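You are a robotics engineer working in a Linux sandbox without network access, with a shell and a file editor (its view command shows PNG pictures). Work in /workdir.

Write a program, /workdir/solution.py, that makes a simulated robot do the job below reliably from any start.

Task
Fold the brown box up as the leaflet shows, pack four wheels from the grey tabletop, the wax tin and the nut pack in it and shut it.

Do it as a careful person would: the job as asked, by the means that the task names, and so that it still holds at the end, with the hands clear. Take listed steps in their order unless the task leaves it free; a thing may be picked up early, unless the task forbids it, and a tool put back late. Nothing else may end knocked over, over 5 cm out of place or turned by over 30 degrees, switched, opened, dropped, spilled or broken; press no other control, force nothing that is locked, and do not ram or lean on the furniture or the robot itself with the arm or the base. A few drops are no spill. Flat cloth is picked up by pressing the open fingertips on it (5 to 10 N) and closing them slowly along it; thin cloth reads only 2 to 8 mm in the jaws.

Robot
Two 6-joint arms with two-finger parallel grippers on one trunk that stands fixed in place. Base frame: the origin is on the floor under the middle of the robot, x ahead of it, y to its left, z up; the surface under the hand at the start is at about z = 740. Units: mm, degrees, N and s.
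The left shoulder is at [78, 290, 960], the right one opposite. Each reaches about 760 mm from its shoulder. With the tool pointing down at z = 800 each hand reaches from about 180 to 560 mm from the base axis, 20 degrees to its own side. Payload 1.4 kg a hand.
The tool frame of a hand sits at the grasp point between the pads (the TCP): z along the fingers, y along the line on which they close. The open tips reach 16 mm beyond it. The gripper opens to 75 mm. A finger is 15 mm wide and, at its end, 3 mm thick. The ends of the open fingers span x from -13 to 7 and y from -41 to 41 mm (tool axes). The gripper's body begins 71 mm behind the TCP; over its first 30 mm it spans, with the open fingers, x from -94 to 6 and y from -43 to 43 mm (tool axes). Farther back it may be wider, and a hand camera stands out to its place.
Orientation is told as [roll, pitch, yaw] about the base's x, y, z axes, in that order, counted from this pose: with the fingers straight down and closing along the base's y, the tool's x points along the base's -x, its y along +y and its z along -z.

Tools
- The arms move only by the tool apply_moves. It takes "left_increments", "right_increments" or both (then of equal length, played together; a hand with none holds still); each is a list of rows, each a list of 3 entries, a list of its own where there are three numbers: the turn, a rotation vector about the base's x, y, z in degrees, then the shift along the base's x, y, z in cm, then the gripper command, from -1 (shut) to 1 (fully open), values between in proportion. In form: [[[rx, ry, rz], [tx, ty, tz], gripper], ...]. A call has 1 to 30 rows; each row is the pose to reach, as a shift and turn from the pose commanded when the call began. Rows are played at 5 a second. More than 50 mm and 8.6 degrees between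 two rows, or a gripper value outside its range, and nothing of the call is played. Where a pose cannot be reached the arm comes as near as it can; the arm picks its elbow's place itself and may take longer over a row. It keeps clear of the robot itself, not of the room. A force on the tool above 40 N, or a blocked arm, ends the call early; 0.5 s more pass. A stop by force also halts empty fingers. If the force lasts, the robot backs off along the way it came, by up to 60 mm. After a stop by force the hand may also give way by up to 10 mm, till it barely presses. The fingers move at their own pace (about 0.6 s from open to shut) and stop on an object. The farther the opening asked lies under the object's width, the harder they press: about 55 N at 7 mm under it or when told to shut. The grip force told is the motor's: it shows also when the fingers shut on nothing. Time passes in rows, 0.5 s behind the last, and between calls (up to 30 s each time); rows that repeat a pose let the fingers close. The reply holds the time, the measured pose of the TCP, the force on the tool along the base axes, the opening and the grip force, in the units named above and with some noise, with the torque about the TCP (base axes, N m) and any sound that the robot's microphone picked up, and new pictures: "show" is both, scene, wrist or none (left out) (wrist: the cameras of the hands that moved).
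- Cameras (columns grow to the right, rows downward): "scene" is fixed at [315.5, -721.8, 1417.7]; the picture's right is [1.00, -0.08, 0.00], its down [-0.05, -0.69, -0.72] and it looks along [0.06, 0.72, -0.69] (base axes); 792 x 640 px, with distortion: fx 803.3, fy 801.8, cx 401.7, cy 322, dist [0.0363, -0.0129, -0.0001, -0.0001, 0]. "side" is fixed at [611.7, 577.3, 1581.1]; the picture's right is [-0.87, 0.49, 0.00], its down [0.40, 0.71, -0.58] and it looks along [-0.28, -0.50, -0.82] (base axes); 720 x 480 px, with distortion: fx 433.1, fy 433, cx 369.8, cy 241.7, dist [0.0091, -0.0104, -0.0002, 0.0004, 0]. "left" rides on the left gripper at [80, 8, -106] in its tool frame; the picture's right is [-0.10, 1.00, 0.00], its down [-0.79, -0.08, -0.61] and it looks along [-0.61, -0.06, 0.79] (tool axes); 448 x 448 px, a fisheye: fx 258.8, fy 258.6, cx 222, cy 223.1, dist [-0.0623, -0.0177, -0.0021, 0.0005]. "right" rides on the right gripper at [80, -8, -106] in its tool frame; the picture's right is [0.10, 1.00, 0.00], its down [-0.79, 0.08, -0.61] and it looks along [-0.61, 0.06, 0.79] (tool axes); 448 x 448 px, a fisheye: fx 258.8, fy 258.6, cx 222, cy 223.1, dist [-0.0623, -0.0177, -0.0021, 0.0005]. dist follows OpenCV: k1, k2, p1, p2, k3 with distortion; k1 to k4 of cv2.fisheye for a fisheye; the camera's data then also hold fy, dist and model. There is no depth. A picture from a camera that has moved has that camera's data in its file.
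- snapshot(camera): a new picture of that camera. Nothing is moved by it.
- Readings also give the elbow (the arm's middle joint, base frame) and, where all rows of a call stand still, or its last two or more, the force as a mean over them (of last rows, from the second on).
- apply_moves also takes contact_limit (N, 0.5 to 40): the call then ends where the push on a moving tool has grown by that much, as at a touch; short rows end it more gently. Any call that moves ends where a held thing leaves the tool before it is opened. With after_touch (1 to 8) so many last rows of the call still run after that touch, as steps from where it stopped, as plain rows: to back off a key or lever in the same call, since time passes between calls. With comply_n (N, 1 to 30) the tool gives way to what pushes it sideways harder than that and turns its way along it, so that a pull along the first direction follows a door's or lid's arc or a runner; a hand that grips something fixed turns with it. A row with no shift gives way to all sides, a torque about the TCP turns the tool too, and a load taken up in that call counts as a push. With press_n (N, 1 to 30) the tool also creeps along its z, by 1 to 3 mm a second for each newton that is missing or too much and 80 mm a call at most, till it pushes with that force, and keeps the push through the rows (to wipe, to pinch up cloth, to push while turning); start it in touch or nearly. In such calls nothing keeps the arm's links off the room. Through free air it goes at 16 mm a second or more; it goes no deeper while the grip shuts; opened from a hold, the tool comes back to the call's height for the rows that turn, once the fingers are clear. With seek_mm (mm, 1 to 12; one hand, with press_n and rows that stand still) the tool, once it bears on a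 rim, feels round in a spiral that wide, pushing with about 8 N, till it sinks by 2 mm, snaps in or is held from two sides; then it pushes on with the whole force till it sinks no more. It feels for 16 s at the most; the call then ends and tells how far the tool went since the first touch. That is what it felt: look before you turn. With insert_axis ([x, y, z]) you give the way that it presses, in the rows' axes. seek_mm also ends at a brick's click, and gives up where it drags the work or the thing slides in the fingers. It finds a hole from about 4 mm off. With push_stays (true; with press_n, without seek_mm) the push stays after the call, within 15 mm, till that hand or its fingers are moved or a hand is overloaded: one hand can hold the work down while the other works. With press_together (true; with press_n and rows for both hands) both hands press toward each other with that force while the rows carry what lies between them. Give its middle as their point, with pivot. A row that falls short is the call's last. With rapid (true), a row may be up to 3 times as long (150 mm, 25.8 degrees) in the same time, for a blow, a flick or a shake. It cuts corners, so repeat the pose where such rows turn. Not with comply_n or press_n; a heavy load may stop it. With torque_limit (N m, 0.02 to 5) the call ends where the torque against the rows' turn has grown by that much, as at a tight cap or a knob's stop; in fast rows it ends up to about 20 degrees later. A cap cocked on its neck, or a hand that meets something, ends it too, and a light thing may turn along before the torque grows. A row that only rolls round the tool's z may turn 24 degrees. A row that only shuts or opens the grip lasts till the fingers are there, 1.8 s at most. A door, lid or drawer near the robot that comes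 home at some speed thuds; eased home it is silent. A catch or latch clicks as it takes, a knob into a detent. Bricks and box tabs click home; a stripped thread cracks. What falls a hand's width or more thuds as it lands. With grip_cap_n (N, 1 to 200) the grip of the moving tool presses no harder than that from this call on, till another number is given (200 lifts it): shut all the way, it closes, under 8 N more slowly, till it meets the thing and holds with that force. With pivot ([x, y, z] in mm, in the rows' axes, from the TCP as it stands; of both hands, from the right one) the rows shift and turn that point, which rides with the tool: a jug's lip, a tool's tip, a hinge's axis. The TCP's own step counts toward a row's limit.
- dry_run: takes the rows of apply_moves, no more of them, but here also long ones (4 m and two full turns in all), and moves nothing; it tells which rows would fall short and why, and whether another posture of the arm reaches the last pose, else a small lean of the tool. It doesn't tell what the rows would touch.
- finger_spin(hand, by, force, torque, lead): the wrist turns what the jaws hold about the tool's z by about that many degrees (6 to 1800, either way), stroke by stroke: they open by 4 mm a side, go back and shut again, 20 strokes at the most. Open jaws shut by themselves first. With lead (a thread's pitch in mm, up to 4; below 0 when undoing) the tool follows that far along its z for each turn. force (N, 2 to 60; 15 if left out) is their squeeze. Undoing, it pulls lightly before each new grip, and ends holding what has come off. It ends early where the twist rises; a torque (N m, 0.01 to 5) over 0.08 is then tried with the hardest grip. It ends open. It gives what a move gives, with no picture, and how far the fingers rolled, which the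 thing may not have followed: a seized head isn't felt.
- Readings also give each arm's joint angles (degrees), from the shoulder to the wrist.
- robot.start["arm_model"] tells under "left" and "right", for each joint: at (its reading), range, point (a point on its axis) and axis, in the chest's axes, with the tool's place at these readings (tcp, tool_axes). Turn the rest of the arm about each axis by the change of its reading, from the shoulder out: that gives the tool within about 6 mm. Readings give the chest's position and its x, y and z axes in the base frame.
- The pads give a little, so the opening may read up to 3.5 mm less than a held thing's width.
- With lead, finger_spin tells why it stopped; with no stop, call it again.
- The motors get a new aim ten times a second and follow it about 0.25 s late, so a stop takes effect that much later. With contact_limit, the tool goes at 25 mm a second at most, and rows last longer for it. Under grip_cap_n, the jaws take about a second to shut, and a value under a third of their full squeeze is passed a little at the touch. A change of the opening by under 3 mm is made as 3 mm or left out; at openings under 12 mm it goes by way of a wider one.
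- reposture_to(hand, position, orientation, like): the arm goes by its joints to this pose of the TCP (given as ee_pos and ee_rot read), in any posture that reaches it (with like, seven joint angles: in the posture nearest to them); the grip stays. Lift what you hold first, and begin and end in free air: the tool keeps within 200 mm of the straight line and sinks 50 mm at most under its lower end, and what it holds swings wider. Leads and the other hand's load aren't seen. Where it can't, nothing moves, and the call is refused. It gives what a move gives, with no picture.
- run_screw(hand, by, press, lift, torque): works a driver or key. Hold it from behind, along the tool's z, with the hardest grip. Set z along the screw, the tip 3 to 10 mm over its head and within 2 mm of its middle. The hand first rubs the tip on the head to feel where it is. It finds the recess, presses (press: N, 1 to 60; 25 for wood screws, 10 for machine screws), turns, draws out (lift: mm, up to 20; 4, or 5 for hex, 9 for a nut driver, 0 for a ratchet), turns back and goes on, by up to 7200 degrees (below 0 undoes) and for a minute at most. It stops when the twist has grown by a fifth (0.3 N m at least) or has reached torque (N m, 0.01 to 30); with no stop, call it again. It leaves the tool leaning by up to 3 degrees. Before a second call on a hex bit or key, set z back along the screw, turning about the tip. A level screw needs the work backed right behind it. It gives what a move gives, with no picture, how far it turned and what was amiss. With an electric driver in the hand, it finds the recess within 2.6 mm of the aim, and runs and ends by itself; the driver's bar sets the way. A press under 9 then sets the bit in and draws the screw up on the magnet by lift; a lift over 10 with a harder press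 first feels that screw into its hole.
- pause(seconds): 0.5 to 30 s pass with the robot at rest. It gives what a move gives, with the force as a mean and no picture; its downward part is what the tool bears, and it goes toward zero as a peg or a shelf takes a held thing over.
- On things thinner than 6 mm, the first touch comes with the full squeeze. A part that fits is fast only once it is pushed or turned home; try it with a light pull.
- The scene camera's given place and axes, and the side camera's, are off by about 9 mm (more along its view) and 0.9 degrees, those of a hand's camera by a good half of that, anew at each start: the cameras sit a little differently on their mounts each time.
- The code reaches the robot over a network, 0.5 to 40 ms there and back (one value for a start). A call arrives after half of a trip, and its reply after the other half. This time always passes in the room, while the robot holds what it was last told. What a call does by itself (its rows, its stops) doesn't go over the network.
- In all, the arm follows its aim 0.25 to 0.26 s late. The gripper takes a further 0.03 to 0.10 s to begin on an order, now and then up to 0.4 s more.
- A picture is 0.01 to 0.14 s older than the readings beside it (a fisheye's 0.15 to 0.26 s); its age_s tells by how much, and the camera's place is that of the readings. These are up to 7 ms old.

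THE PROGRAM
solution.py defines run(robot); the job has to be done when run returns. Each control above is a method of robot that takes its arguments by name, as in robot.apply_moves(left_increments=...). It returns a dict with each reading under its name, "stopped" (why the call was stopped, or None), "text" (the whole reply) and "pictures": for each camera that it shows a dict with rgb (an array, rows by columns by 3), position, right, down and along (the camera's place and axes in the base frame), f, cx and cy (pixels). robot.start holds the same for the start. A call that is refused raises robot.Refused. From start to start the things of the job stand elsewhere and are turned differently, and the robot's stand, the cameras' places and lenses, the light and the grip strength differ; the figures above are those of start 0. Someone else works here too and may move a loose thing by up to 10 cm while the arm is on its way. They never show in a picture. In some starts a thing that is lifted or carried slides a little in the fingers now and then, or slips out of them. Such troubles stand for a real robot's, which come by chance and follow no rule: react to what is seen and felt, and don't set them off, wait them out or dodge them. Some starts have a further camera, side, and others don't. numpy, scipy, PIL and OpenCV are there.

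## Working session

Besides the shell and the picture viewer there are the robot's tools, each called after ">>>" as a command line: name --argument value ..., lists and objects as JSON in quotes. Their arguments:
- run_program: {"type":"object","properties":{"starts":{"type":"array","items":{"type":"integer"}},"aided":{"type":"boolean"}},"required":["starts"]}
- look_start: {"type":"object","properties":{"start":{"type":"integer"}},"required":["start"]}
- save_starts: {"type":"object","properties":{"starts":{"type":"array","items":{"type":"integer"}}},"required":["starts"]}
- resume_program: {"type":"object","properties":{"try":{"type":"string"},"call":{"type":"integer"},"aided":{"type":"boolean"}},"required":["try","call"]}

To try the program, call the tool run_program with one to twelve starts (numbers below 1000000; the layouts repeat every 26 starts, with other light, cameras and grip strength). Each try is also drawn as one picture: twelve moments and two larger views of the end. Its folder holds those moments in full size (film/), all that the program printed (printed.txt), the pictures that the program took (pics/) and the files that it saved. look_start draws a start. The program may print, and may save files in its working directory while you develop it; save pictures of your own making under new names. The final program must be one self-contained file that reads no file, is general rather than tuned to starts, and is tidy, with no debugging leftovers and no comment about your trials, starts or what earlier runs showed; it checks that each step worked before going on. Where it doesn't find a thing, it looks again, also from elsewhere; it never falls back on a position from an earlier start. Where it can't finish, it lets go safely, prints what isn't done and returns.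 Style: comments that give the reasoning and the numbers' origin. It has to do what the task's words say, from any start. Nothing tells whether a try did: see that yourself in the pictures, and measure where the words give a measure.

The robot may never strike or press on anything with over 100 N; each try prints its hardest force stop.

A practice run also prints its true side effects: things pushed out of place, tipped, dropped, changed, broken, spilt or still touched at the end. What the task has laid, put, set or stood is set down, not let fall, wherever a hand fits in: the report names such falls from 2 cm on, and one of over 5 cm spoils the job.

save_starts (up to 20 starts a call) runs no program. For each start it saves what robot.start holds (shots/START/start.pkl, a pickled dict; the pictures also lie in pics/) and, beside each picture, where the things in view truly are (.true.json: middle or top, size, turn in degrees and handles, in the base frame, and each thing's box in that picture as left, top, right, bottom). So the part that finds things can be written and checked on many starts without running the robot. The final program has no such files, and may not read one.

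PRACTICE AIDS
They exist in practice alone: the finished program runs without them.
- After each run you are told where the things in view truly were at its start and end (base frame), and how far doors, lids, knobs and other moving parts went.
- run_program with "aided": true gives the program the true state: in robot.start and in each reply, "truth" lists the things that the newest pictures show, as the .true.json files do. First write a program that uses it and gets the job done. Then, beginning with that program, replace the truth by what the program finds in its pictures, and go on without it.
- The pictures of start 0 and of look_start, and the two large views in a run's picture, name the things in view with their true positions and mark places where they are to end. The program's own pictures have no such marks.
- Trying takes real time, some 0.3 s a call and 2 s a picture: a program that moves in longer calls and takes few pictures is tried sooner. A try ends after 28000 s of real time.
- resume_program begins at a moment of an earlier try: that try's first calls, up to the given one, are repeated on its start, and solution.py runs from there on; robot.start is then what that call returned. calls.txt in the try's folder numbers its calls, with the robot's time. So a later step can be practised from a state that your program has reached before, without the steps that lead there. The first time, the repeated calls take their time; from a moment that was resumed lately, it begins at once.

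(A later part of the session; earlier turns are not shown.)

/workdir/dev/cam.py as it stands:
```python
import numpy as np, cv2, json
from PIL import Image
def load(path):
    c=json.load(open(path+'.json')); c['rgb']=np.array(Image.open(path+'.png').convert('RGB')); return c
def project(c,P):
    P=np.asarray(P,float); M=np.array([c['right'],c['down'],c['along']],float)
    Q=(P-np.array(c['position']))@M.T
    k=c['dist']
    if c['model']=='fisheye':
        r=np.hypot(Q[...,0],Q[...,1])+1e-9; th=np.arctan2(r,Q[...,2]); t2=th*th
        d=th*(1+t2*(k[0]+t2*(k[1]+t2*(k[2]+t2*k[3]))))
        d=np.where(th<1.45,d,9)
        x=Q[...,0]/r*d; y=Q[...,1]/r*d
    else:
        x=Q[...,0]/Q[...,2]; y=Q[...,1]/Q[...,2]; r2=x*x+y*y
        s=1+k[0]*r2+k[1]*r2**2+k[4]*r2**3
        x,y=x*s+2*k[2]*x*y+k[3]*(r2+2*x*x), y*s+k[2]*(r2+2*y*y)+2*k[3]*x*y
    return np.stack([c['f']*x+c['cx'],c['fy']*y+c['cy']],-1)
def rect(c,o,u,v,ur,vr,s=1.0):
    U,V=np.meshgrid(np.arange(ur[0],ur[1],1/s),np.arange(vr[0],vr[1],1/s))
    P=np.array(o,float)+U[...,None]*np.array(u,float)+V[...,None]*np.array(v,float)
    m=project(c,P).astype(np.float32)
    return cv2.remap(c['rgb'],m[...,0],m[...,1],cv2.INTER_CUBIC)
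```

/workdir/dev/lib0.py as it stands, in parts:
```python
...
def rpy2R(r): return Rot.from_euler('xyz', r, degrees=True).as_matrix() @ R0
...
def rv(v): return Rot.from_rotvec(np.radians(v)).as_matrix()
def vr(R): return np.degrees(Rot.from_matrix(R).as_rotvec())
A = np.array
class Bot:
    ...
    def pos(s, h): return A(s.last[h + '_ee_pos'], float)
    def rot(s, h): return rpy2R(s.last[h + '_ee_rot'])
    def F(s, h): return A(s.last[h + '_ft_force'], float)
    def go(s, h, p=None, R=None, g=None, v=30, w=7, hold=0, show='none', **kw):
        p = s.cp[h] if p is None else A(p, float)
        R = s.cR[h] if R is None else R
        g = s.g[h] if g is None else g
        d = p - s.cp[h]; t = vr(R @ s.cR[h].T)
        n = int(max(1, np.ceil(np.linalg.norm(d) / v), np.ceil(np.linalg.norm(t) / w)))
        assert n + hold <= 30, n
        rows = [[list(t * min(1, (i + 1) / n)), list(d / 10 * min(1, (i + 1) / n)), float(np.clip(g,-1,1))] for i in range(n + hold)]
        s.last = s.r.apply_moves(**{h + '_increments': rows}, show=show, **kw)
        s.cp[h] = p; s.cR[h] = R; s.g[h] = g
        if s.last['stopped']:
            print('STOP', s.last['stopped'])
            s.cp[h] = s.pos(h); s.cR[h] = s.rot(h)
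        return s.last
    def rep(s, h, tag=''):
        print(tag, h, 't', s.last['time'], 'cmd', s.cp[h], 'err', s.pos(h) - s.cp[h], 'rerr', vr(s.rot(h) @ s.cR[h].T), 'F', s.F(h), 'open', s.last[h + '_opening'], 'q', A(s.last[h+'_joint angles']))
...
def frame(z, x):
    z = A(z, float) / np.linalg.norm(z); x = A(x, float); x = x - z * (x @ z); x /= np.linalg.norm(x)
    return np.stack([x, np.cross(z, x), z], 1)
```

```bash
cd /workdir; cat > dev/e1.py <<'E'
def run(robot):
    b = Bot(robot)
    b.go('left', [300, 450, 1000])
    b.go('right', [350, -400, 950])
    b.go('right', [540, -400, 1110], frame([1,0,0],[0,.72,-.69]), hold=2, show='scene'); b.rep('right')
    b.go('right', g=-1, hold=4, show='both')
    b.go('right', [560, -400, 1110], frame([1,0,0],[0,-.69,-.72]), hold=2, show='scene'); b.rep('right')
    b.go('right', g=1, hold=4, show='both')
E
cat dev/lib0.py dev/e1.py > solution.py
python3 -c "
import sys; sys.path.insert(0,'dev')
from cam import *
c=load('runs/004_start0/pics/002_scene')
a=rect(c,[312,-48,743],[1,0,0],[0,-1,0],(-220,380),(-190,190),3)
Image.fromarray(a).save('dev/v.png')
"
```

```text
(no output)
```

>>> run_program --starts '[0]'

```text
start 0: the program ran to its end; ended at 17 s after 6 calls; force stops 0; side effects: none; picture: runs/005_start0/film.png
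truly, at the start (base frame, mm): brown box middle [312.0, -48.0, 741.0], turned -90.0 degrees; wheel middle [309.0, 181.0, 754.0], turned -95.0 degrees; brown box inside top [314.0, -48.0, 743.0], turned -90.0 degrees; wheel middle [390.0, 189.0, 754.0], turned -74.0 degrees; wheel middle [267.0, 294.0, 754.0], turned -56.0 degrees; wheel middle [378.0, 307.0, 754.0], turned -37.0 degrees; wax tin middle [334.0, -263.0, 753.0], turned 174.0 degrees; nut pack middle [447.0, -338.0, 751.0], turned -146.0 degrees; brown box back wall middle [419.0, -48.0, 741.0], turned to -0.0 degrees (shut 90.0, open 0.0); brown box right side middle [312.0, -184.0, 741.0], turned to 0.0 degrees (shut 90.0, open 0.0); brown box front wall middle [206.0, -47.0, 741.0], turned to -0.0 degrees (shut 90.0, open 0.0); brown box right back ear middle [418.0, -184.0, 741.0], turned to 0.0 degrees (shut 90.0, open 0.0); brown box wall top middle [178.0, -47.0, 741.0], turned to -0.0 degrees (shut 90.0, open 0.0); brown box right front ear middle [205.0, -183.0, 741.0], turned to -0.0 degrees (shut 90.0, open 0.0); brown box left side middle [313.0, 89.0, 741.0], turned to 0.0 degrees (shut 90.0, open 0.0); brown box inner wall middle [151.0, -47.0, 741.0], turned to -0.0 degrees (shut 90.0, open 0.0)
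truly, at the end (base frame, mm): brown box middle [312.0, -48.0, 741.0], turned -90.0 degrees; wheel middle [309.0, 181.0, 754.0], turned -95.0 degrees; brown box inside top [314.0, -48.0, 743.0], turned -90.0 degrees; wheel middle [390.0, 189.0, 754.0], turned -74.0 degrees; wheel middle [267.0, 294.0, 754.0], turned -56.0 degrees; wheel middle [378.0, 307.0, 754.0], turned -37.0 degrees; wax tin middle [334.0, -263.0, 753.0], turned 174.0 degrees; nut pack middle [447.0, -338.0, 751.0], turned -146.0 degrees; leaflet middle [641.0, 344.0, 873.0], turned -75.0 degrees; insert carton middle [740.0, -570.0, 795.0], turned -85.0 degrees; brown box right lid wing middle [523.0, -174.0, 741.0], turned to 0.0 degrees (shut 90.0, open 0.0); brown box left side middle [313.0, 89.0, 741.0], turned to 0.0 degrees (shut 90.0, open 0.0)
truly, parts that move: brown box back wall turns from 90 (shut) to 0 (open) degrees: -0 at the start, -0 to -0 on the way, -0 at the end; brown box right side turns from 90 (shut) to 0 (open) degrees: 0 at the start, 0 to 0 on the way, 0 at the end; brown box front wall turns from 90 (shut) to 0 (open) degrees: -0 at the start, -0 to -0 on the way, -0 at the end; brown box right back ear turns from 90 (shut) to 0 (open) degrees: 0 at the start, 0 to 0 on the way, 0 at the end; brown box wall top turns from 90 (shut) to 0 (open) degrees: -0 at the start, -0 to -0 on the way, -0 at the end; brown box right front ear turns from 90 (shut) to 0 (open) degrees: -0 at the start, -0 to -0 on the way, -0 at the end; brown box left side turns from 90 (shut) to 0 (open) degrees: 0 at the start, 0 to 0 on the way, 0 at the end; brown box inner wall turns from 90 (shut) to 0 (open) degrees: -0 at the start, -0 to -0 on the way, -0 at the end
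 right t 9.4 cmd [ 540. -400. 1110.] err [-1.5 -1.   5.1] rerr [-0.3 -0.2  0.2] F [-0.6 -0.8  0.9] open 74.9 q [-23.1   1.3   0.  120.8 -32.3  66.6  46. ]
 right t 14.8 cmd [ 560. -400. 1110.] err [-0.8 -0.4  6. ] rerr [ 0.2 -0.4 -0. ] F [-0.4 -0.9  0.9] open 0.0 q [-11.9   1.3   0.  120.4 -32.1  78.  -43.5]
```

```bash
cd /workdir; python3 -c "
import sys; sys.path.insert(0,'dev')
from cam import *
from lib0 import *
out=[]
for k,p,R,ax in (('003',[538.5,-401,1115],frame([1,0,0],[0,.72,-.69]),1),('004',[538.5,-401,1115],frame([1,0,0],[0,.72,-.69]),1),('005',[559.2,-400.4,1116],frame([1,0,0],[0,-.69,-.72]),0)):
    c=load('runs/005_start0/pics/%s_scene'%k)
    a=rect(c,p,R[:,ax],R[:,2],(-130,110),(-270,50),2.5).copy()
    a=np.clip(255*(a/255.)**0.6,0,255).astype(np.uint8)
    for x in range(-120,110,20):
        cv2.line(a,(int((x+130)*2.5),0),(int((x+130)*2.5),800),(255,255,0),1) if x%100==0 else cv2.line(a,(int((x+130)*2.5),780),(int((x+130)*2.5),800),(255,255,0),1)
    for y in range(-260,50,20):
        cv2.line(a,(0,int((y+270)*2.5)),(600 if y%100==0 else 15,int((y+270)*2.5)),(255,255,0),1)
    out.append(a)
Image.fromarray(np.hstack(out)).save('dev/v2.png')
"
```

```text
Traceback (most recent call last):
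  File "<string>", line 7, in <module>
    c=load('runs/005_start0/pics/%s_scene'%k)
  File "/workdir/dev/cam.py", line 4, in load
    c=json.load(open(path+'.json')); c['rgb']=np.array(Image.open(path+'.png').convert('RGB')); return c
                ~~~~^^^^^^^^^^^^^^
FileNotFoundError: [Errno 2] No such file or directory: 'runs/005_start0/pics/003_scene.json'
```

View /workdir/dev/v2.png

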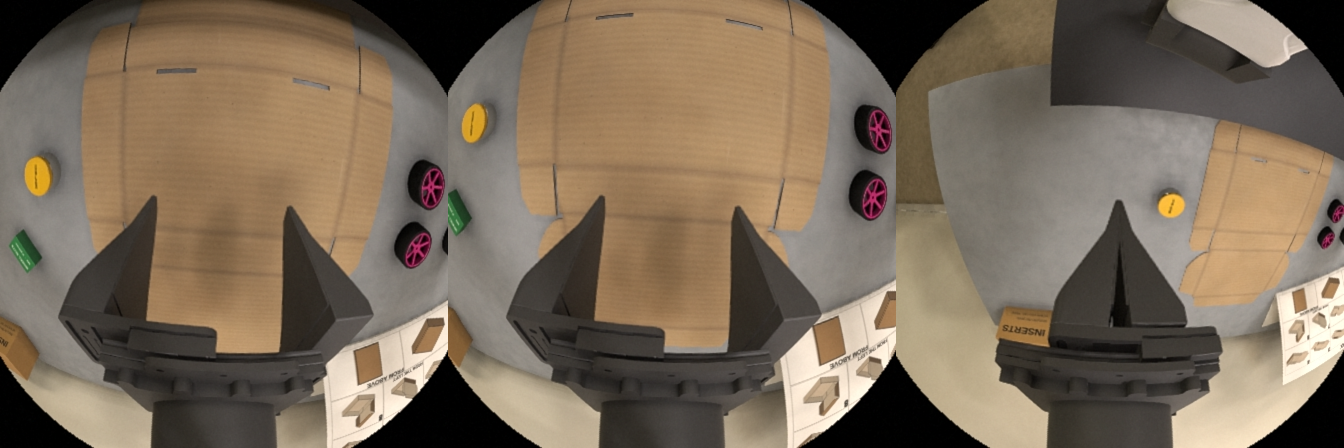

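View /workdir/dev/v.png

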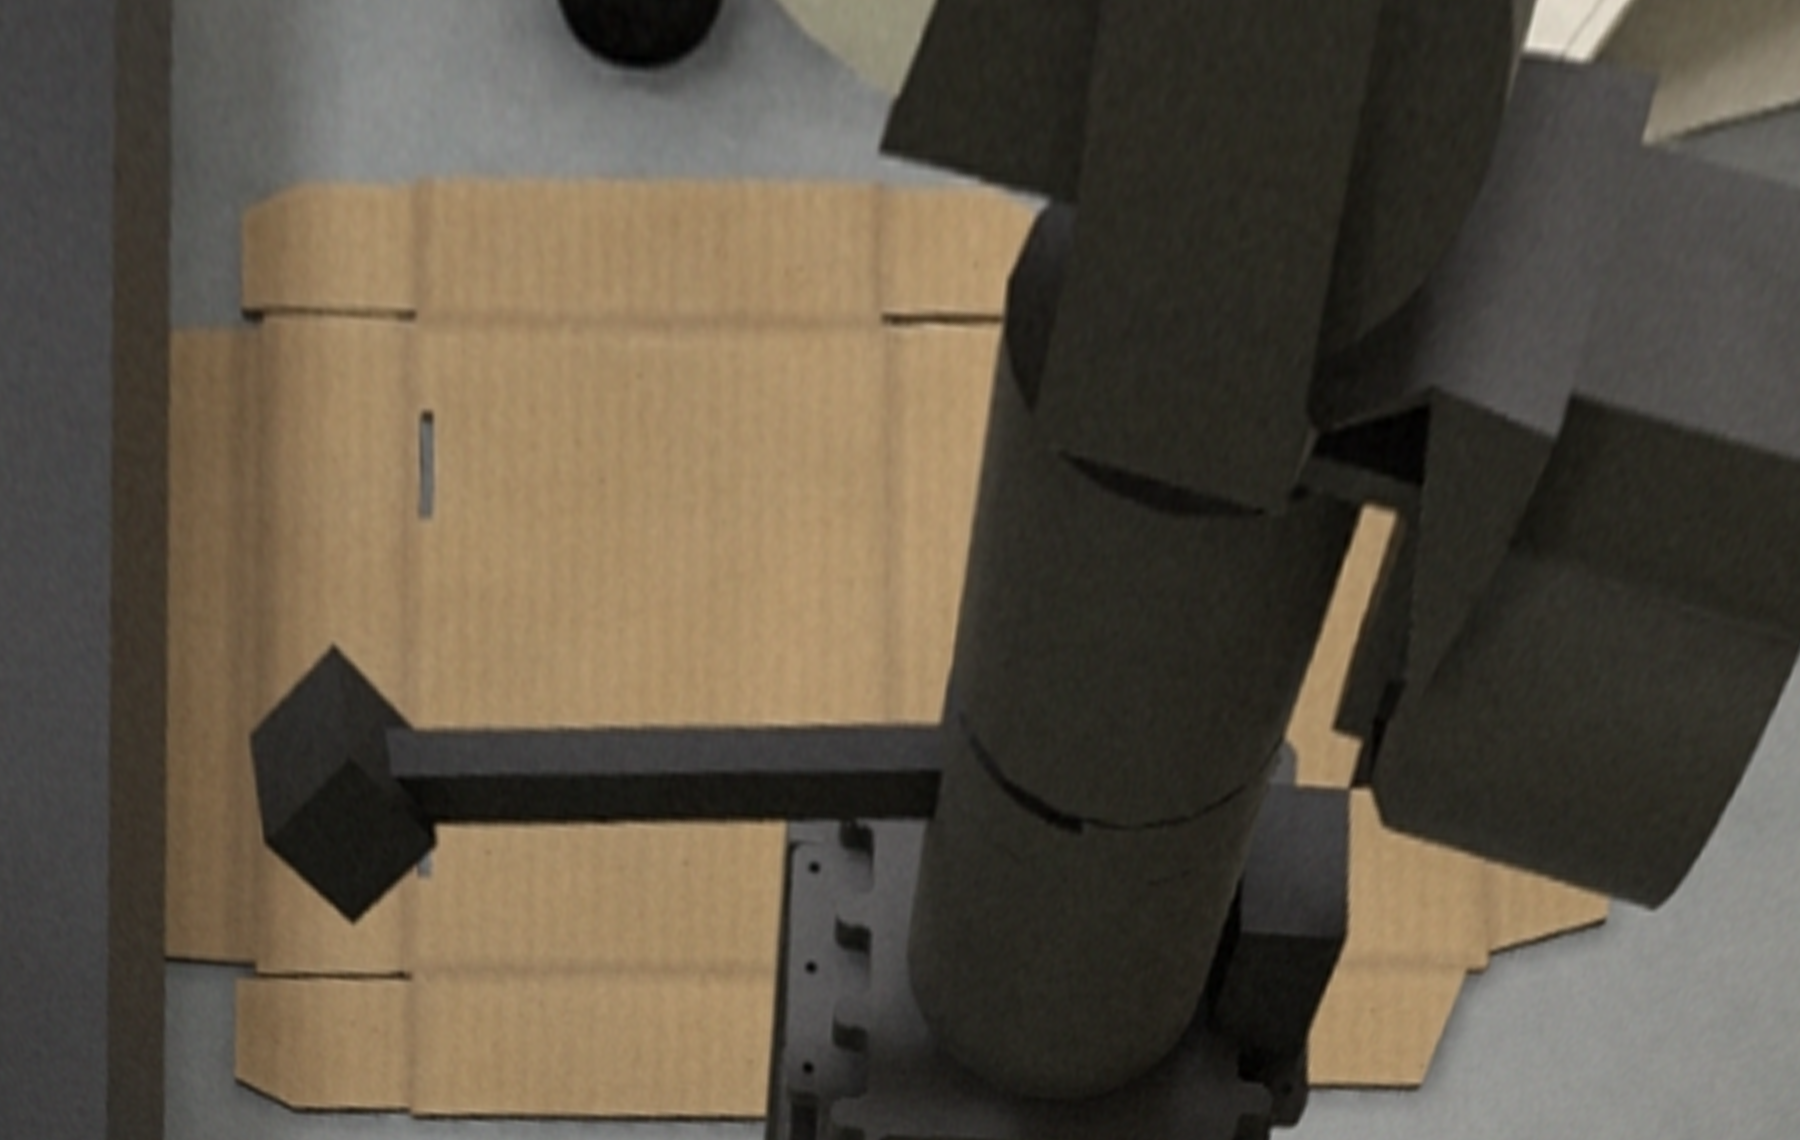

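```bash
cd /workdir; ls runs/005_start0/pics runs/004_start0/pics
```

```text
runs/004_start0/pics:
000_left.json
000_left.png
000_right.json
000_right.png
000_scene.json
000_scene.png
000_side.json
000_side.png
002_scene.json
002_scene.png
003_scene.json
003_scene.png
004_scene.json
004_scene.png
005_right.json
005_right.png
005_scene.json
005_scene.png

runs/005_start0/pics:
000_left.json
000_left.png
000_right.json
000_right.png
000_scene.json
000_scene.png
000_side.json
000_side.png
004_scene.json
004_scene.png
005_right.json
005_right.png
005_scene.json
005_scene.png
006_scene.json
006_scene.png
007_right.json
007_right.png
007_scene.json
007_scene.png
```

```bash
cd /workdir; cat runs/005_start0/calls.txt; python3 -c "
import sys; sys.path.insert(0,'dev')
from cam import *
from lib0 import *
out=[]
for k,p,R,ax in (('004',[538.5,-401,1115],frame([1,0,0],[0,.72,-.69]),1),('005',[538.5,-401,1115],frame([1,0,0],[0,.72,-.69]),1),('006',[559.2,-400.4,1116],frame([1,0,0],[0,-.69,-.72]),0)):
    c=load('runs/005_start0/pics/%s_scene'%k)
    a=rect(c,p,R[:,ax],R[:,2],(-130,110),(-270,50),2.5).copy()
    a=np.clip(255*(a/255.)**0.6,0,255).astype(np.uint8)
    for x in range(-120,110,20):
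        cv2.line(a,(int((x+130)*2.5),0),(int((x+130)*2.5),800),(255,255,0),1) if x%100==0 else cv2.line(a,(int((x+130)*2.5),780),(int((x+130)*2.5),800),(255,255,0),1)
    for y in range(-260,50,20):
        cv2.line(a,(0,int((y+270)*2.5)),(600 if y%100==0 else 15,int((y+270)*2.5)),(255,255,0),1)
    out.append(a)
Image.fromarray(np.hstack(out)).save('dev/v2.png')
"
```

```text
1 2.8 s apply_moves
2 5.5 s apply_moves
3 9.4 s apply_moves
4 11.3 s apply_moves
5 14.8 s apply_moves
6 16.8 s apply_moves
```

View /workdir/dev/v2.png

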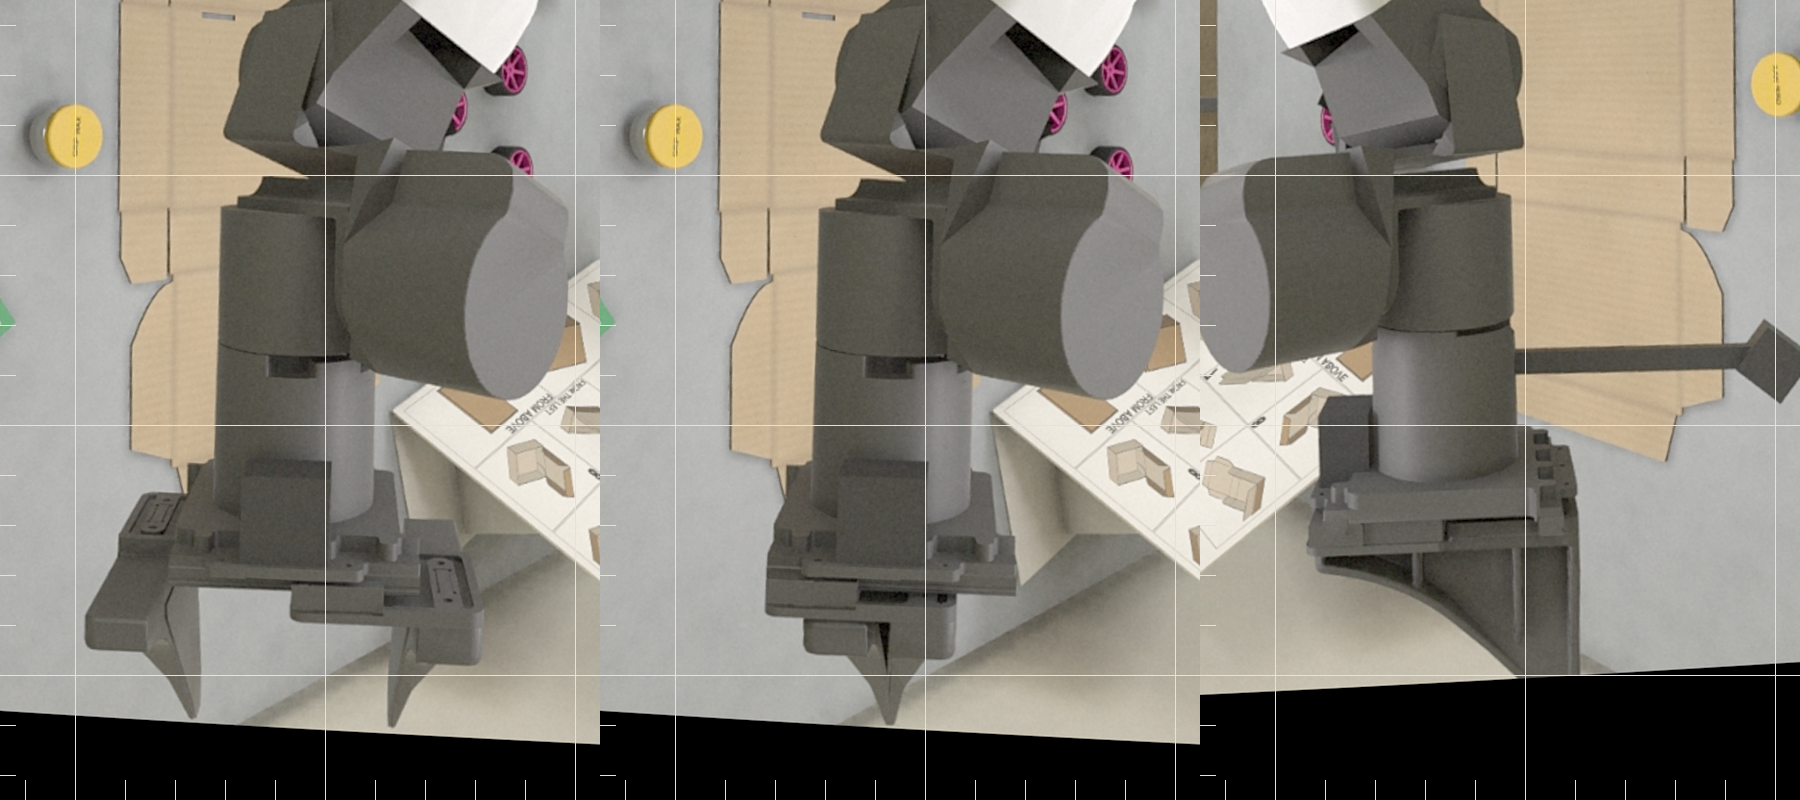

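```bash
cd /workdir; cat >> dev/lib0.py <<'E'
def Rz(a): return rv([0, 0, a])
class T:
    """truth memory"""
    def __init__(s): s.ang = {}; s.box = None
    def up(s, r):
        now = {}
        for t in r.get('truth', []):
            if t['name'] == 'brown box': s.box = t; now['box'] = (t['centre'], t['yaw'], t['tilt'])
            elif 'now' in t: now[t['name'][10:]] = t['now']
        s.ang.update(now)
        return now
def path(b, h, poses, g=None, show='none', **kw):
    g = b.g[h] if g is None else g
    rows = [[list(vr(R @ b.cR[h].T)), list((A(p) - b.cp[h]) / 10), float(g)] for p, R in poses]
    b.last = b.r.apply_moves(**{h + '_increments': rows}, show=show, **kw)
    b.cp[h] = A(poses[-1][0], float); b.cR[h] = poses[-1][1]; b.g[h] = g
    if b.last['stopped']:
        print('STOP', b.last['stopped']); b.cp[h] = b.pos(h); b.cR[h] = b.rot(h)
def G(mm): return mm / 37.5 - 1
E
cat > dev/e1.py <<'E'
def run(robot):
    b = Bot(robot); tr = T(); tr.up(robot.start)
    c = A(tr.box['centre']); c[2] = 740; Q = Rz(tr.box['yaw'] + 90)
    B = lambda x, y, z: c + Q @ A([x, y, z], float)
    def see(tag):
        b.last = robot.apply_moves(right_increments=[[[0,0,0],[0,0,0],b.g['right']]], show='both') if tag[0]!='-' else b.last
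        print(tag, {k: v for k, v in tr.up(b.last).items() if v != 0}, 'tipR', Q.T @ (b.pos('right') + b.rot('right') @ A([-3, -10, 16]) - c), 'cmd-', b.cp['right'] - b.pos('right'), 'F', b.F('right'), b.F('left'))
    RL = Q @ rpy2R([-20, 0, 0])
    b.go('left', B(0, 40, 60), RL, g=-1); b.rep('left')
    b.go('left', B(0, 40, 0), v=10, contact_limit=6); b.rep('left'); print(b.last['text'][:300])
    b.go('left', hold=4, press_n=12, push_stays=True); b.rep('left')
    RR = Q @ rpy2R([45, 0, 0]); tip = A([-3, -10, 16.])
    def tp(x, y, z, R=RR): return B(x, y, z) - R @ tip
    b.go('right', tp(0, -185, 50), RR, g=G(20)); b.rep('right')
    b.go('right', tp(0, -185, -15), v=10, contact_limit=4); b.rep('right'); see('touch')
    z0 = (Q.T @ (b.pos('right') + b.rot('right') @ tip - c))[2]
    for y in (-170, -162, -156, -150):
        b.go('right', tp(0, y, z0 - 1), v=4, show='both'); see('-y%d' % y)
    for y, z in ((-148, 6), (-145, 14), (-135, 25), (-112, 35), (-95, 32)):
        b.go('right', tp(0, y, z0 + z), v=4, show='both'); see('-y%d z%d' % (y, z))
    b.go('right', tp(0, -190, z0 + 45), v=8, show='both'); see('-rel')
    robot.pause(seconds=10); see('later')
E
cat dev/lib0.py dev/e1.py > solution.py
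```

```text
(no output)
```

>>> run_program --starts '[24]' --aided true

```text
start 24: the program ran to its end; ended at 41 s after 18 calls; force stops 0; side effects: tyre box is still touched; picture: runs/006_start24/film.png
truly, at the start (base frame, mm): brown box middle [340.0, -43.0, 742.0], turned -83.0 degrees; wheel middle [318.0, 181.0, 754.0], turned -80.0 degrees; brown box inside top [341.0, -42.0, 743.0], turned -83.0 degrees; wheel middle [361.0, 320.0, 754.0], turned -74.0 degrees; wheel middle [463.0, 341.0, 754.0], turned -44.0 degrees; wheel middle [414.0, 187.0, 754.0], turned -52.0 degrees; wax tin middle [570.0, -275.0, 753.0], turned -9.0 degrees; nut pack middle [399.0, -339.0, 751.0], turned -177.0 degrees; brown box front wall middle [234.0, -56.0, 741.0], turned to 0.0 degrees (shut 90.0, open 0.0); brown box wall top middle [206.0, -59.0, 741.0], turned to 0.0 degrees (shut 90.0, open 0.0); brown box inner wall middle [179.0, -62.0, 741.0], turned to 0.0 degrees (shut 90.0, open 0.0); brown box right front ear middle [250.0, -191.0, 742.0], turned to 0.0 degrees (shut 90.0, open 0.0); brown box right side middle [356.0, -178.0, 742.0], turned to -0.0 degrees (shut 90.0, open 0.0); brown box left front ear middle [216.0, 79.0, 742.0], turned to 0.0 degrees (shut 90.0, open 0.0); brown box left side middle [323.0, 93.0, 742.0], turned to -0.0 degrees (shut 90.0, open 0.0); brown box back wall middle [445.0, -29.0, 742.0], turned to -0.0 degrees (shut 90.0, open 0.0)
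truly, at the end (base frame, mm): brown box middle [343.0, -53.0, 741.0], turned -83.0 degrees; wheel middle [318.0, 181.0, 754.0], turned -80.0 degrees; brown box inside top [345.0, -53.0, 743.0], turned -83.0 degrees; wheel middle [361.0, 320.0, 754.0], turned -74.0 degrees; wheel middle [463.0, 341.0, 754.0], turned -44.0 degrees; wheel middle [414.0, 187.0, 754.0], turned -52.0 degrees; wax tin middle [570.0, -275.0, 753.0], turned -9.0 degrees; nut pack middle [399.0, -339.0, 751.0], turned -177.0 degrees; brown box right side middle [360.0, -188.0, 741.0], turned to 0.0 degrees (shut 90.0, open 0.0); brown box left side middle [326.0, 82.0, 742.0], turned to 0.1 degrees (shut 90.0, open 0.0); brown box back wall middle [449.0, -40.0, 741.0], turned to 0.0 degrees (shut 90.0, open 0.0); brown box front wall middle [238.0, -66.0, 741.0], turned to 0.0 degrees (shut 90.0, open 0.0); brown box right front ear middle [253.0, -201.0, 742.0], turned to 0.0 degrees (shut 90.0, open 0.0); brown box right back ear middle [465.0, -175.0, 742.0], turned to 0.1 degrees (shut 90.0, open 0.0); brown box left back ear middle [431.0, 95.0, 742.0], turned to 0.1 degrees (shut 90.0, open 0.0); brown box wall top middle [210.0, -69.0, 742.0], turned to -0.0 degrees (shut 90.0, open 0.0)
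truly, parts that move: brown box front wall turns from 90 (shut) to 0 (open) degrees: 0 at the start, 0 to 0 on the way, 0 at the end; brown box wall top turns from 90 (shut) to 0 (open) degrees: 0 at the start, 0 to 0 on the way, -0 at the end; brown box inner wall turns from 90 (shut) to 0 (open) degrees: 0 at the start, 0 to 0 on the way, -0 at the end; brown box right front ear turns from 90 (shut) to 0 (open) degrees: 0 at the start, 0 to 0 on the way, 0 at the end; brown box right side turns from 90 (shut) to 0 (open) degrees: -0 at the start, -0 to 0.1 on the way, 0 at the end; brown box left front ear turns from 90 (shut) to 0 (open) degrees: 0 at the start, 0 to 0 on the way, 0 at the end; brown box left side turns from 90 (shut) to 0 (open) degrees: -0 at the start, -0 to 0.1 on the way, 0.1 at the end; brown box back wall turns from 90 (shut) to 0 (open) degrees: -0 at the start, -0 to 0.1 on the way, 0 at the end
n 19.7 q [ -6.9  47.3   0.  105.9  40.1  46.9 -19.1]
touch {'box': ([343.0, -52.0, 741.0], -83.0, 0), 'right side': 0.1, 'left side': 0.1, 'right back ear': 0.1, 'left back ear': 0.1} tipR [   0.1 -186.2   -1.4] cmd- [0. 0. 0.] F [-0.5 -0.4  0.9] [-3.   6.5 13.8]
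-y-170 {'box': ([343.0, -52.0, 741.0], -83.0, 0), 'right side': 0.1, 'left side': 0.1, 'right back ear': 0.1, 'left back ear': 0.1} tipR [   2.5 -177.6   -1.2] cmd- [-3.3  6.9 -1.3] F [ 4.2 -8.4  4.9] [-1.8  6.1 12.5]
-y-162 {'box': ([343.0, -52.0, 741.0], -83.0, 0), 'right side': 0.1, 'left side': 0.1, 'right back ear': 0.1, 'left back ear': 0.1} tipR [   3.9 -170.2   -1.1] cmd- [-4.6  7.3 -1.3] F [ 3.2 -3.9  2.5] [-3.2  6.1 12.9]
-y-156 {'box': ([343.0, -52.0, 741.0], -83.0, 0), 'left side': 0.1, 'right back ear': 0.1, 'left back ear': 0.1} tipR [   5.9 -166.8   -1. ] cmd- [-6.8  9.6 -1.4] F [ 3.2 -7.2  2.2] [-2.6  6.4 12.3]
-y-150 {'box': ([343.0, -52.0, 741.0], -83.0, 0), 'left side': 0.1, 'right back ear': 0.1, 'left back ear': 0.1} tipR [   9.  -166.1   -1.1] cmd- [-10.2  14.2  -1.3] F [ 4.2 -9.7  1.8] [-2.2  5.8 13.2]
-y-148 z6 {'box': ([343.0, -52.0, 741.0], -83.0, 0), 'left side': 0.1, 'right back ear': 0.1, 'left back ear': 0.1} tipR [   6.6 -166.2   -0.7] cmd- [-8.1 16.2  5.2] F [ 3.  -9.1  1.3] [-2.6  5.9 14. ]
-y-145 z14 {'box': ([343.0, -52.0, 741.0], -83.0, 0), 'left side': 0.1, 'right back ear': 0.1, 'left back ear': 0.1} tipR [   5.5 -165.8   -0.1] cmd- [-7.3 18.6 12.5] F [ 4.  -9.  -2.5] [-3.6  6.4 13.6]
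-y-135 z25 {'box': ([343.0, -52.0, 741.0], -83.0, 0), 'left side': 0.1, 'right back ear': 0.1, 'left back ear': 0.1} tipR [  -0.  -136.7   17.8] cmd- [-0.2  1.4  5.7] F [ 1.2 -0.9 -2.4] [-2.8  5.9 12.8]
-y-112 z35 {'box': ([343.0, -52.0, 741.0], -83.0, 0), 'left side': 0.1, 'right back ear': 0.1, 'left back ear': 0.1} tipR [  -2.2 -113.6   28.5] cmd- [1.8 1.7 5. ] F [ 1.7 -1.1 -1.3] [-2.2  7.  14.1]
-y-95 z32 {'box': ([343.0, -52.0, 741.0], -83.0, 0), 'left side': 0.1, 'right back ear': 0.1, 'left back ear': 0.1} tipR [ -0.4 -96.3  26.1] cmd- [0.1 1.1 4.5] F [ 0.8 -0.8 -0.1] [-3.1  5.6 12.8]
-rel {'box': ([343.0, -52.0, 741.0], -83.0, 0), 'left side': 0.1, 'right back ear': 0.1, 'left back ear': 0.1} tipR [   1.1 -187.1   45.9] cmd- [-0.6 -3.  -2.2] F [-3.2  2.2  1.5] [-2.4  7.  12.7]
later {'box': ([343.0, -53.0, 741.0], -83.0, 0), 'left side': 0.1, 'right back ear': 0.1, 'left back ear': 0.1} tipR [   1.5 -187.3   45.8] cmd- [-1.  -2.8 -2.1] F [-1.8  1.   1. ] [-2.   6.7 13.5]
```

```bash
cd /workdir; head -30 runs/006_start24/printed.txt | cut -c1-220 | grep -v "^left_\|^right_" | head -12; ls runs/006_start24/pics | grep png | tr '\n' ' '; cat > dev/mont.py <<'E'
import sys,glob,os
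from PIL import Image, ImageDraw
# mont.py run cols scale item[:crop] ...
run=sorted(glob.glob('runs/%s*'%sys.argv[1]))[-1]; cols=int(sys.argv[2]); w=int(sys.argv[3])
ims=[]
crop=None
for it in sys.argv[4:]:
    if it.startswith('c='):
        crop=tuple(map(int,it[2:].split(','))) if len(it)>2 else None; continue
    fs=sorted(glob.glob(run+'/pics/'+it+'.png') or glob.glob(run+'/'+it+'.png'))
    for f in fs:
        im=Image.open(f).convert('RGB')
        if crop: im=im.crop(crop)
        im=im.resize((w,int(im.height*w/im.width)),Image.LANCZOS)
        ImageDraw.Draw(im).text((3,3),os.path.basename(f)[:-4],fill=(255,255,0)); ims.append(im)
h=max(i.height for i in ims); rows=(len(ims)+cols-1)//cols
W=Image.new('RGB',(cols*w,rows*h))
for i,im in enumerate(ims): W.paste(im,(i%cols*w,i//cols*h))
W.save('dev/v.png'); print(W.size)
E
python3 dev/mont.py 006 3 500 010_scene c=120,100,330,310 010_right 012_right
```

```text
 left t 4.2 cmd [335.1  -3.3 800. ] err [-1.5  2.5  0.9] rerr [ 0.1 -0.1  0.1] F [-4.4  3.7  1. ] open 0.0 q [ 37.6  34.4   0.  105.4  25.7  76.1  46.5]
STOP stopped in row 6 (left hand): the force on the tool changed by as much as was asked; the commanded pose now lies on the row's line, as far along as the tool got
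 left t 6.9 cmd [338.3  -3.5 763.2] err [0. 0. 0.] rerr [0. 0. 0.] F [-0.4 -0.4  0.7] open 0.0 q [ 37.5  40.2   0.  106.2  18.6  76.   46.5]
time: 6.9
 left t 8.4 cmd [338.3  -3.5 763.2] err [ 2.  -5.4 -1.2] rerr [-0.6  0.1 -0.1] F [-3.2  3.8  7.3] open 0.0 q [ 37.7  41.1   0.  105.1  18.5  75.5  46.7]
 right t 11.0 cmd [ 360.1 -231.2  808.4] err [-0.7 -1.5  1.7] rerr [-0.5 -0.5  0.1] F [-5.6  2.3  1.6] open 19.7 q [ -6.8  38.7   0.  105.9  48.4  47.1 -19.2]
STOP stopped in row 7 (right hand): the force on the tool changed by as much as was asked; the commanded pose now lies on the row's line, as far along as the tool got
 right t 14.1 cmd [ 360.3 -232.3  757. ] err [0. 0. 0.] rerr [0. 0. 0.] F [-0.5  0.4  0. ] open 19.7 q [ -6.9  47.3   0.  105.9  40.1  46.9 -19.1]
touch {'box': ([343.0, -52.0, 741.0], -83.0, 0), 'right side': 0.1, 'left side': 0.1, 'right back ear': 0.1, 'left back ear': 0.1} tipR [   0.1 -186.2   -1.4] cmd- [0. 0. 0.] F [-0.5 -0.4  0.9] [-3.   6.5 13.8]
-y-170 {'box': ([343.0, -52.0, 741.0], -83.0, 0), 'right side': 0.1, 'left side': 0.1, 'right back ear': 0.1, 'left back ear': 0.1} tipR [   2.5 -177.6   -1.2] cmd- [-3.3  6.9 -1.3] F [ 4.2 -8.4  4.9] [-1.8  6.1 12.5]
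-y-162 {'box': ([343.0, -52.0, 741.0], -83.0, 0), 'right side': 0.1, 'left side': 0.1, 'right back ear': 0.1, 'left back ear': 0.1} tipR [   3.9 -170.2   -1.1] cmd- [-4.6  7.3 -1.3] F [ 3.2 -3.9  2.5] [-3.2  6.1 12.9]
-y-156 {'box': ([343.0, -52.0, 741.0], -83.0, 0), 'left side': 0.1, 'right back ear': 0.1, 'left back ear': 0.1} tipR [   5.9 -166.8   -1. ] cmd- [-6.8  9.6 -1.4] F [ 3.2 -7.2  2.2] [-2.6  6.4 12.3]
000_left.png 000_right.png 000_scene.png 000_side.png 008_right.png 008_scene.png 009_right.png 009_scene.png 010_right.png 010_scene.png 011_right.png 011_scene.png 012_right.png 012_scene.png 013_right.png 013_scene.png 014_right.png 014_scene.png 015_right.png 015_scene.png 016_right.png 016_scene.png 017_right.png 017_scene.png 018_right.png 018_scene.png 021_right.png 021_scene.png (1500, 500)
```

View /workdir/dev/v.png

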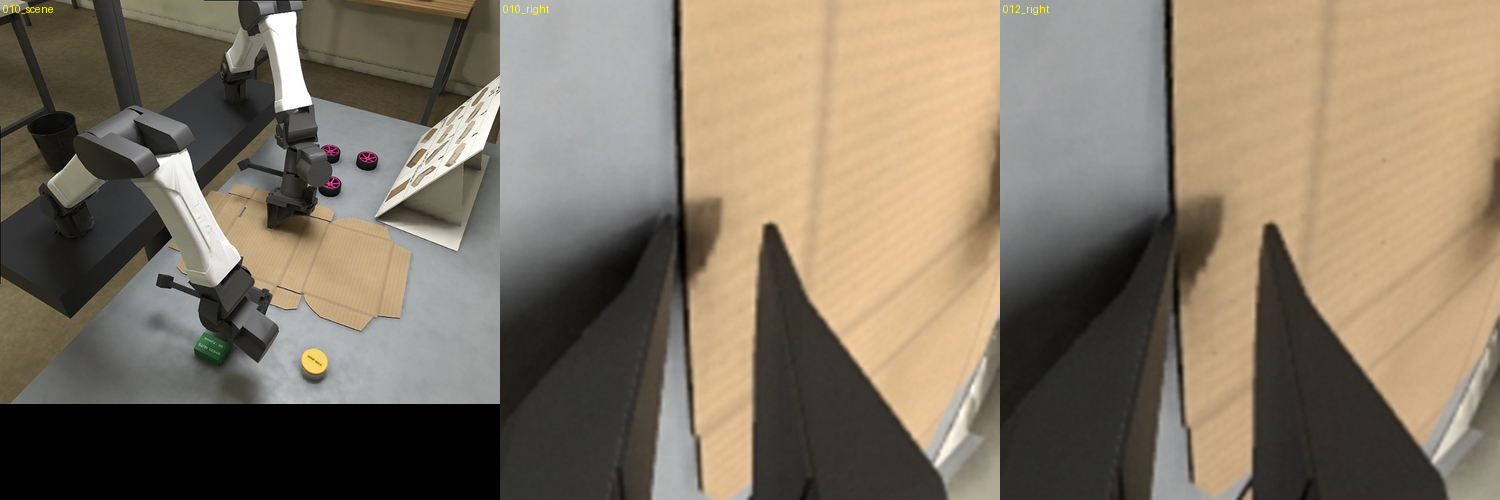

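```bash
cd /workdir; cat > dev/e1.py <<'E'
def run(robot):
    b = Bot(robot); tr = T(); tr.up(robot.start)
    c = A(tr.box['centre']); c[2] = 740; Q = Rz(tr.box['yaw'] + 90)
    B = lambda x, y, z: c + Q @ A([x, y, z], float)
    tip = A([-3, -15, 16.])
    def see(tag):
        d = tr.up(b.last)
        print(tag, d.get('right side'), tr.box['centre'][:2], 'tipR', Q.T @ (b.pos('right') + b.rot('right') @ tip - c), 'cmd-', b.cp['right'] - b.pos('right'), 'F', b.F('right'))
    RL = Q @ rpy2R([0, 0, 0])
    b.go('left', B(0, 60, 60), RL, g=-1)
    b.go('left', B(0, 60, 0), v=10, contact_limit=4)
    b.go('left', hold=4, press_n=15, push_stays=True); b.rep('left')
    for tilt in (5, 20, 35, 55):
        RR = Q @ rpy2R([tilt, 0, 0])
        def tp(x, y, z, R=RR): return B(x, y, z) - R @ tip
        b.go('right', tp(0, -180, 40), RR, g=G(30))
        b.go('right', tp(0, -180, -15), v=10, contact_limit=4)
        z0 = (Q.T @ (b.pos('right') + b.rot('right') @ tip - c))[2]
        b.go('right', tp(0, -148, z0 - 1), v=4, show='wrist'); see('tilt %d push' % tilt)
        for y, z in ((-146, 12), (-143, 20), (-138, 30)):
            b.go('right', tp(0, y, z0 + z), v=3, show='wrist'); see('  y%d z%d' % (y, z))
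        b.go('right', tp(0, -185, z0 + 45), v=8, show='wrist'); see('  rel')
        if tr.ang['right side'] > 5: break
E
cat dev/lib0.py dev/e1.py | sed "s/print('STOP', b.last\['stopped'\]);/pass;/; s/print('STOP', s.last\['stopped'\])/pass/" > solution.py
```

```text
(no output)
```

>>> run_program --starts '[24]' --aided true

```text
start 24: the program ran to its end; ended at 58 s after 31 calls; force stops 0; side effects: tyre box is still touched; picture: runs/007_start24/film.png
truly, at the start (base frame, mm): brown box middle [340.0, -43.0, 742.0], turned -83.0 degrees; wheel middle [318.0, 181.0, 754.0], turned -80.0 degrees; brown box inside top [341.0, -42.0, 743.0], turned -83.0 degrees; wheel middle [361.0, 320.0, 754.0], turned -74.0 degrees; wheel middle [463.0, 341.0, 754.0], turned -44.0 degrees; wheel middle [414.0, 187.0, 754.0], turned -52.0 degrees; wax tin middle [570.0, -275.0, 753.0], turned -9.0 degrees; nut pack middle [399.0, -339.0, 751.0], turned -177.0 degrees; brown box front wall middle [234.0, -56.0, 741.0], turned to 0.0 degrees (shut 90.0, open 0.0); brown box wall top middle [206.0, -59.0, 741.0], turned to 0.0 degrees (shut 90.0, open 0.0); brown box inner wall middle [179.0, -62.0, 741.0], turned to 0.0 degrees (shut 90.0, open 0.0); brown box right front ear middle [250.0, -191.0, 742.0], turned to 0.0 degrees (shut 90.0, open 0.0); brown box right side middle [356.0, -178.0, 742.0], turned to -0.0 degrees (shut 90.0, open 0.0); brown box left front ear middle [216.0, 79.0, 742.0], turned to 0.0 degrees (shut 90.0, open 0.0); brown box left side middle [323.0, 93.0, 742.0], turned to -0.0 degrees (shut 90.0, open 0.0); brown box back wall middle [445.0, -29.0, 742.0], turned to -0.0 degrees (shut 90.0, open 0.0)
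truly, at the end (base frame, mm): brown box middle [340.0, -43.0, 741.0], turned -83.0 degrees; wheel middle [318.0, 181.0, 754.0], turned -80.0 degrees; brown box inside top [341.0, -42.0, 743.0], turned -83.0 degrees; wheel middle [361.0, 320.0, 754.0], turned -74.0 degrees; wheel middle [463.0, 341.0, 754.0], turned -44.0 degrees; wheel middle [414.0, 187.0, 754.0], turned -52.0 degrees; wax tin middle [570.0, -275.0, 753.0], turned -9.0 degrees; nut pack middle [399.0, -339.0, 751.0], turned -177.0 degrees; brown box left side middle [323.0, 92.0, 741.0], turned to 0.1 degrees (shut 90.0, open 0.0); brown box right side middle [356.0, -178.0, 742.0], turned to 0.2 degrees (shut 90.0, open 0.0); brown box left back ear middle [428.0, 105.0, 742.0], turned to 0.0 degrees (shut 90.0, open 0.0); brown box left front ear middle [216.0, 79.0, 742.0], turned to 0.0 degrees (shut 90.0, open 0.0); brown box right back ear middle [461.0, -165.0, 742.0], turned to 0.0 degrees (shut 90.0, open 0.0); brown box back wall middle [445.0, -30.0, 741.0], turned to 0.0 degrees (shut 90.0, open 0.0); brown box right front ear middle [250.0, -191.0, 742.0], turned to 0.0 degrees (shut 90.0, open 0.0); brown box front wall middle [234.0, -56.0, 742.0], turned to 0.0 degrees (shut 90.0, open 0.0)
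truly, parts that move: brown box front wall turns from 90 (shut) to 0 (open) degrees: 0 at the start, 0 to 0 on the way, 0 at the end; brown box wall top turns from 90 (shut) to 0 (open) degrees: 0 at the start, 0 to 0 on the way, 0 at the end; brown box inner wall turns from 90 (shut) to 0 (open) degrees: 0 at the start, 0 to 0 on the way, 0 at the end; brown box right front ear turns from 90 (shut) to 0 (open) degrees: 0 at the start, 0 to 0 on the way, 0 at the end; brown box right side turns from 90 (shut) to 0 (open) degrees: -0 at the start, -0 to 0.8 on the way, 0.2 at the end; brown box left front ear turns from 90 (shut) to 0 (open) degrees: 0 at the start, 0 to 0 on the way, 0 at the end; brown box left side turns from 90 (shut) to 0 (open) degrees: -0 at the start, -0 to 0.1 on the way, 0.1 at the end; brown box back wall turns from 90 (shut) to 0 (open) degrees: -0 at the start, -0 to -0 on the way, 0 at the end
 left t 8.4 cmd [332.7  16.6 740. ] err [-3.9 31.2 19.1] rerr [-0.6 -0.3 -0.6] F [-2.4  1.7 11.8] open 0.0 q [38.2 42.3  0.  99.6 37.6 89.7 44.6]
tilt 5 push -0.0 [340.0, -43.0] tipR [  -1.5 -155.4    0.4] cmd- [ 0.8  7.2 -1.3] F [-1.1 -3.5  2.5]
  y-146 z12 0.8 [340.0, -43.0] tipR [  -6.1 -149.5    6.5] cmd- [5.6 4.  5.5] F [-0.4 -0.1 -1.1]
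  y-143 z20 0.8 [340.0, -43.0] tipR [  -5.7 -146.    13.8] cmd- [5.2 3.4 6.2] F [ 0.2  0.3 -1.4]
  y-138 z30 0.8 [340.0, -43.0] tipR [  -5.6 -140.5   24.3] cmd- [5.2 2.9 5.7] F [ 0.4 -1.3 -1.8]
  rel 0.8 [340.0, -43.0] tipR [  -1.2 -185.    41.3] cmd- [ 1.2 -0.   3.7] F [ 3.1  0.8 -0.9]
tilt 20 push 0.5 [340.0, -43.0] tipR [   1.2 -156.1   -0.4] cmd- [-2.   7.4 -1.1] F [ 1.  -2.4  1.3]
  y-146 z12 0.7 [340.0, -43.0] tipR [  -1.8 -151.4    4.2] cmd- [1.1 5.3 7.1] F [ 2.2  0.7 -1.8]
  y-143 z20 0.7 [340.0, -43.0] tipR [  -3.9 -146.6   12.7] cmd- [3.2 3.9 6.6] F [ 1.5 -0.4 -2.6]
  y-138 z30 0.7 [340.0, -43.0] tipR [  -5.  -141.9   22.4] cmd- [4.2 4.3 6.8] F [ 0.5 -0.9 -1.8]
  rel 0.7 [340.0, -43.0] tipR [  -5.1 -185.2   38.2] cmd- [4.6 0.7 6. ] F [-0.3 -0.2 -0.8]
tilt 35 push 0.6 [340.0, -43.0] tipR [   3.6 -157.    -0.8] cmd- [-4.3  8.1 -1.3] F [ 2.6 -4.1  1.7]
  y-146 z12 0.3 [340.0, -43.0] tipR [  -1.6 -149.3    4.6] cmd- [1.2 3.3 6.2] F [ 1.5 -0.9 -2.2]
  y-143 z20 0.3 [340.0, -43.0] tipR [  -2.2 -145.9   13.5] cmd- [1.8 3.  5.3] F [ 2.5 -0.6 -1.2]
  y-138 z30 0.3 [340.0, -43.0] tipR [  -2.5 -140.7   23.2] cmd- [2.1 2.8 5.6] F [ 3.5 -0.9 -3.1]
  rel 0.3 [340.0, -43.0] tipR [  -5.4 -183.8   39.6] cmd- [ 5.2 -0.5  4.1] F [-0.6  0.4 -1.7]
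tilt 55 push 0.2 [340.0, -43.0] tipR [   5.4 -157.2   -1.2] cmd- [-6.5  8.4 -1.5] F [ 1.7 -5.7  2. ]
  y-146 z12 0.2 [340.0, -43.0] tipR [   2.2 -150.2    3.9] cmd- [-2.7  3.7  6.4] F [ 1.8 -1.2 -2.5]
  y-143 z20 0.2 [340.0, -43.0] tipR [   2.  -146.3   11.9] cmd- [-2.5  2.9  6.4] F [ 2.  -1.5 -2.1]
  y-138 z30 0.2 [340.0, -43.0] tipR [   2.1 -140.6   22.6] cmd- [-2.4  2.2  5.7] F [ 1.2 -1.2 -2.3]
  rel 0.2 [340.0, -43.0] tipR [   3.3 -183.8   46. ] cmd- [-3.  -1.4 -2.6] F [-1.1  1.1  0.9]
```

```bash
cd /workdir; sed -i "s/print('STOP', b.last\['stopped'\]);/pass;/; s/print('STOP', s.last\['stopped'\])/pass/" dev/lib0.py; cat > dev/e1.py <<'E'
def run(robot):
    b = Bot(robot); tr = T(); tr.up(robot.start)
    c = A(tr.box['centre']); c[2] = 740; Q = Rz(tr.box['yaw'] + 90)
    B = lambda x, y, z: c + Q @ A([x, y, z], float)
    tip = A([-3, -15, 16.])
    def see(tag):
        d = tr.up(b.last)
        print(tag, d.get('right side'), tr.box['centre'][:2], 'tipR', Q.T @ (b.pos('right') + b.rot('right') @ tip - c), 'cmd-', b.cp['right'] - b.pos('right'), 'F', b.F('right'))
    RL = Q @ rpy2R([0, 0, 0])
    b.go('right', B(0, -200, 150))
    b.go('left', B(0, 40, 60), RL, g=-1)
    b.go('left', B(0, 40, 0), v=10, contact_limit=4); b.rep('left')
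    b.go('left', hold=6, press_n=22, push_stays=True); b.rep('left')
    for tilt in (15, 5, 35):
        RR = Q @ rpy2R([tilt, 0, 0])
        def tp(x, y, z, R=RR): return B(x, y, z) - R @ tip
        b.go('right', tp(0, -180, 40), RR, g=G(30))
        b.go('right', tp(0, -180, -15), v=10, contact_limit=4)
        z0 = (Q.T @ (b.pos('right') + b.rot('right') @ tip - c))[2]
        b.go('right', tp(0, -125, z0 - 3), v=4, show='wrist'); see('tilt %d push' % tilt)
        for y, z in ((-125, 4), (-125, 10), (-125, 18), (-122, 28)):
            b.go('right', tp(0, y, z0 + z), v=3, show='wrist'); see('  y%d z%d' % (y, z))
        b.go('right', tp(0, -185, z0 + 45), v=8, show='wrist'); see('  rel')
        if tr.ang['right side'] > 5: break
E
cat dev/lib0.py dev/e1.py > solution.py
```

```text
(no output)
```

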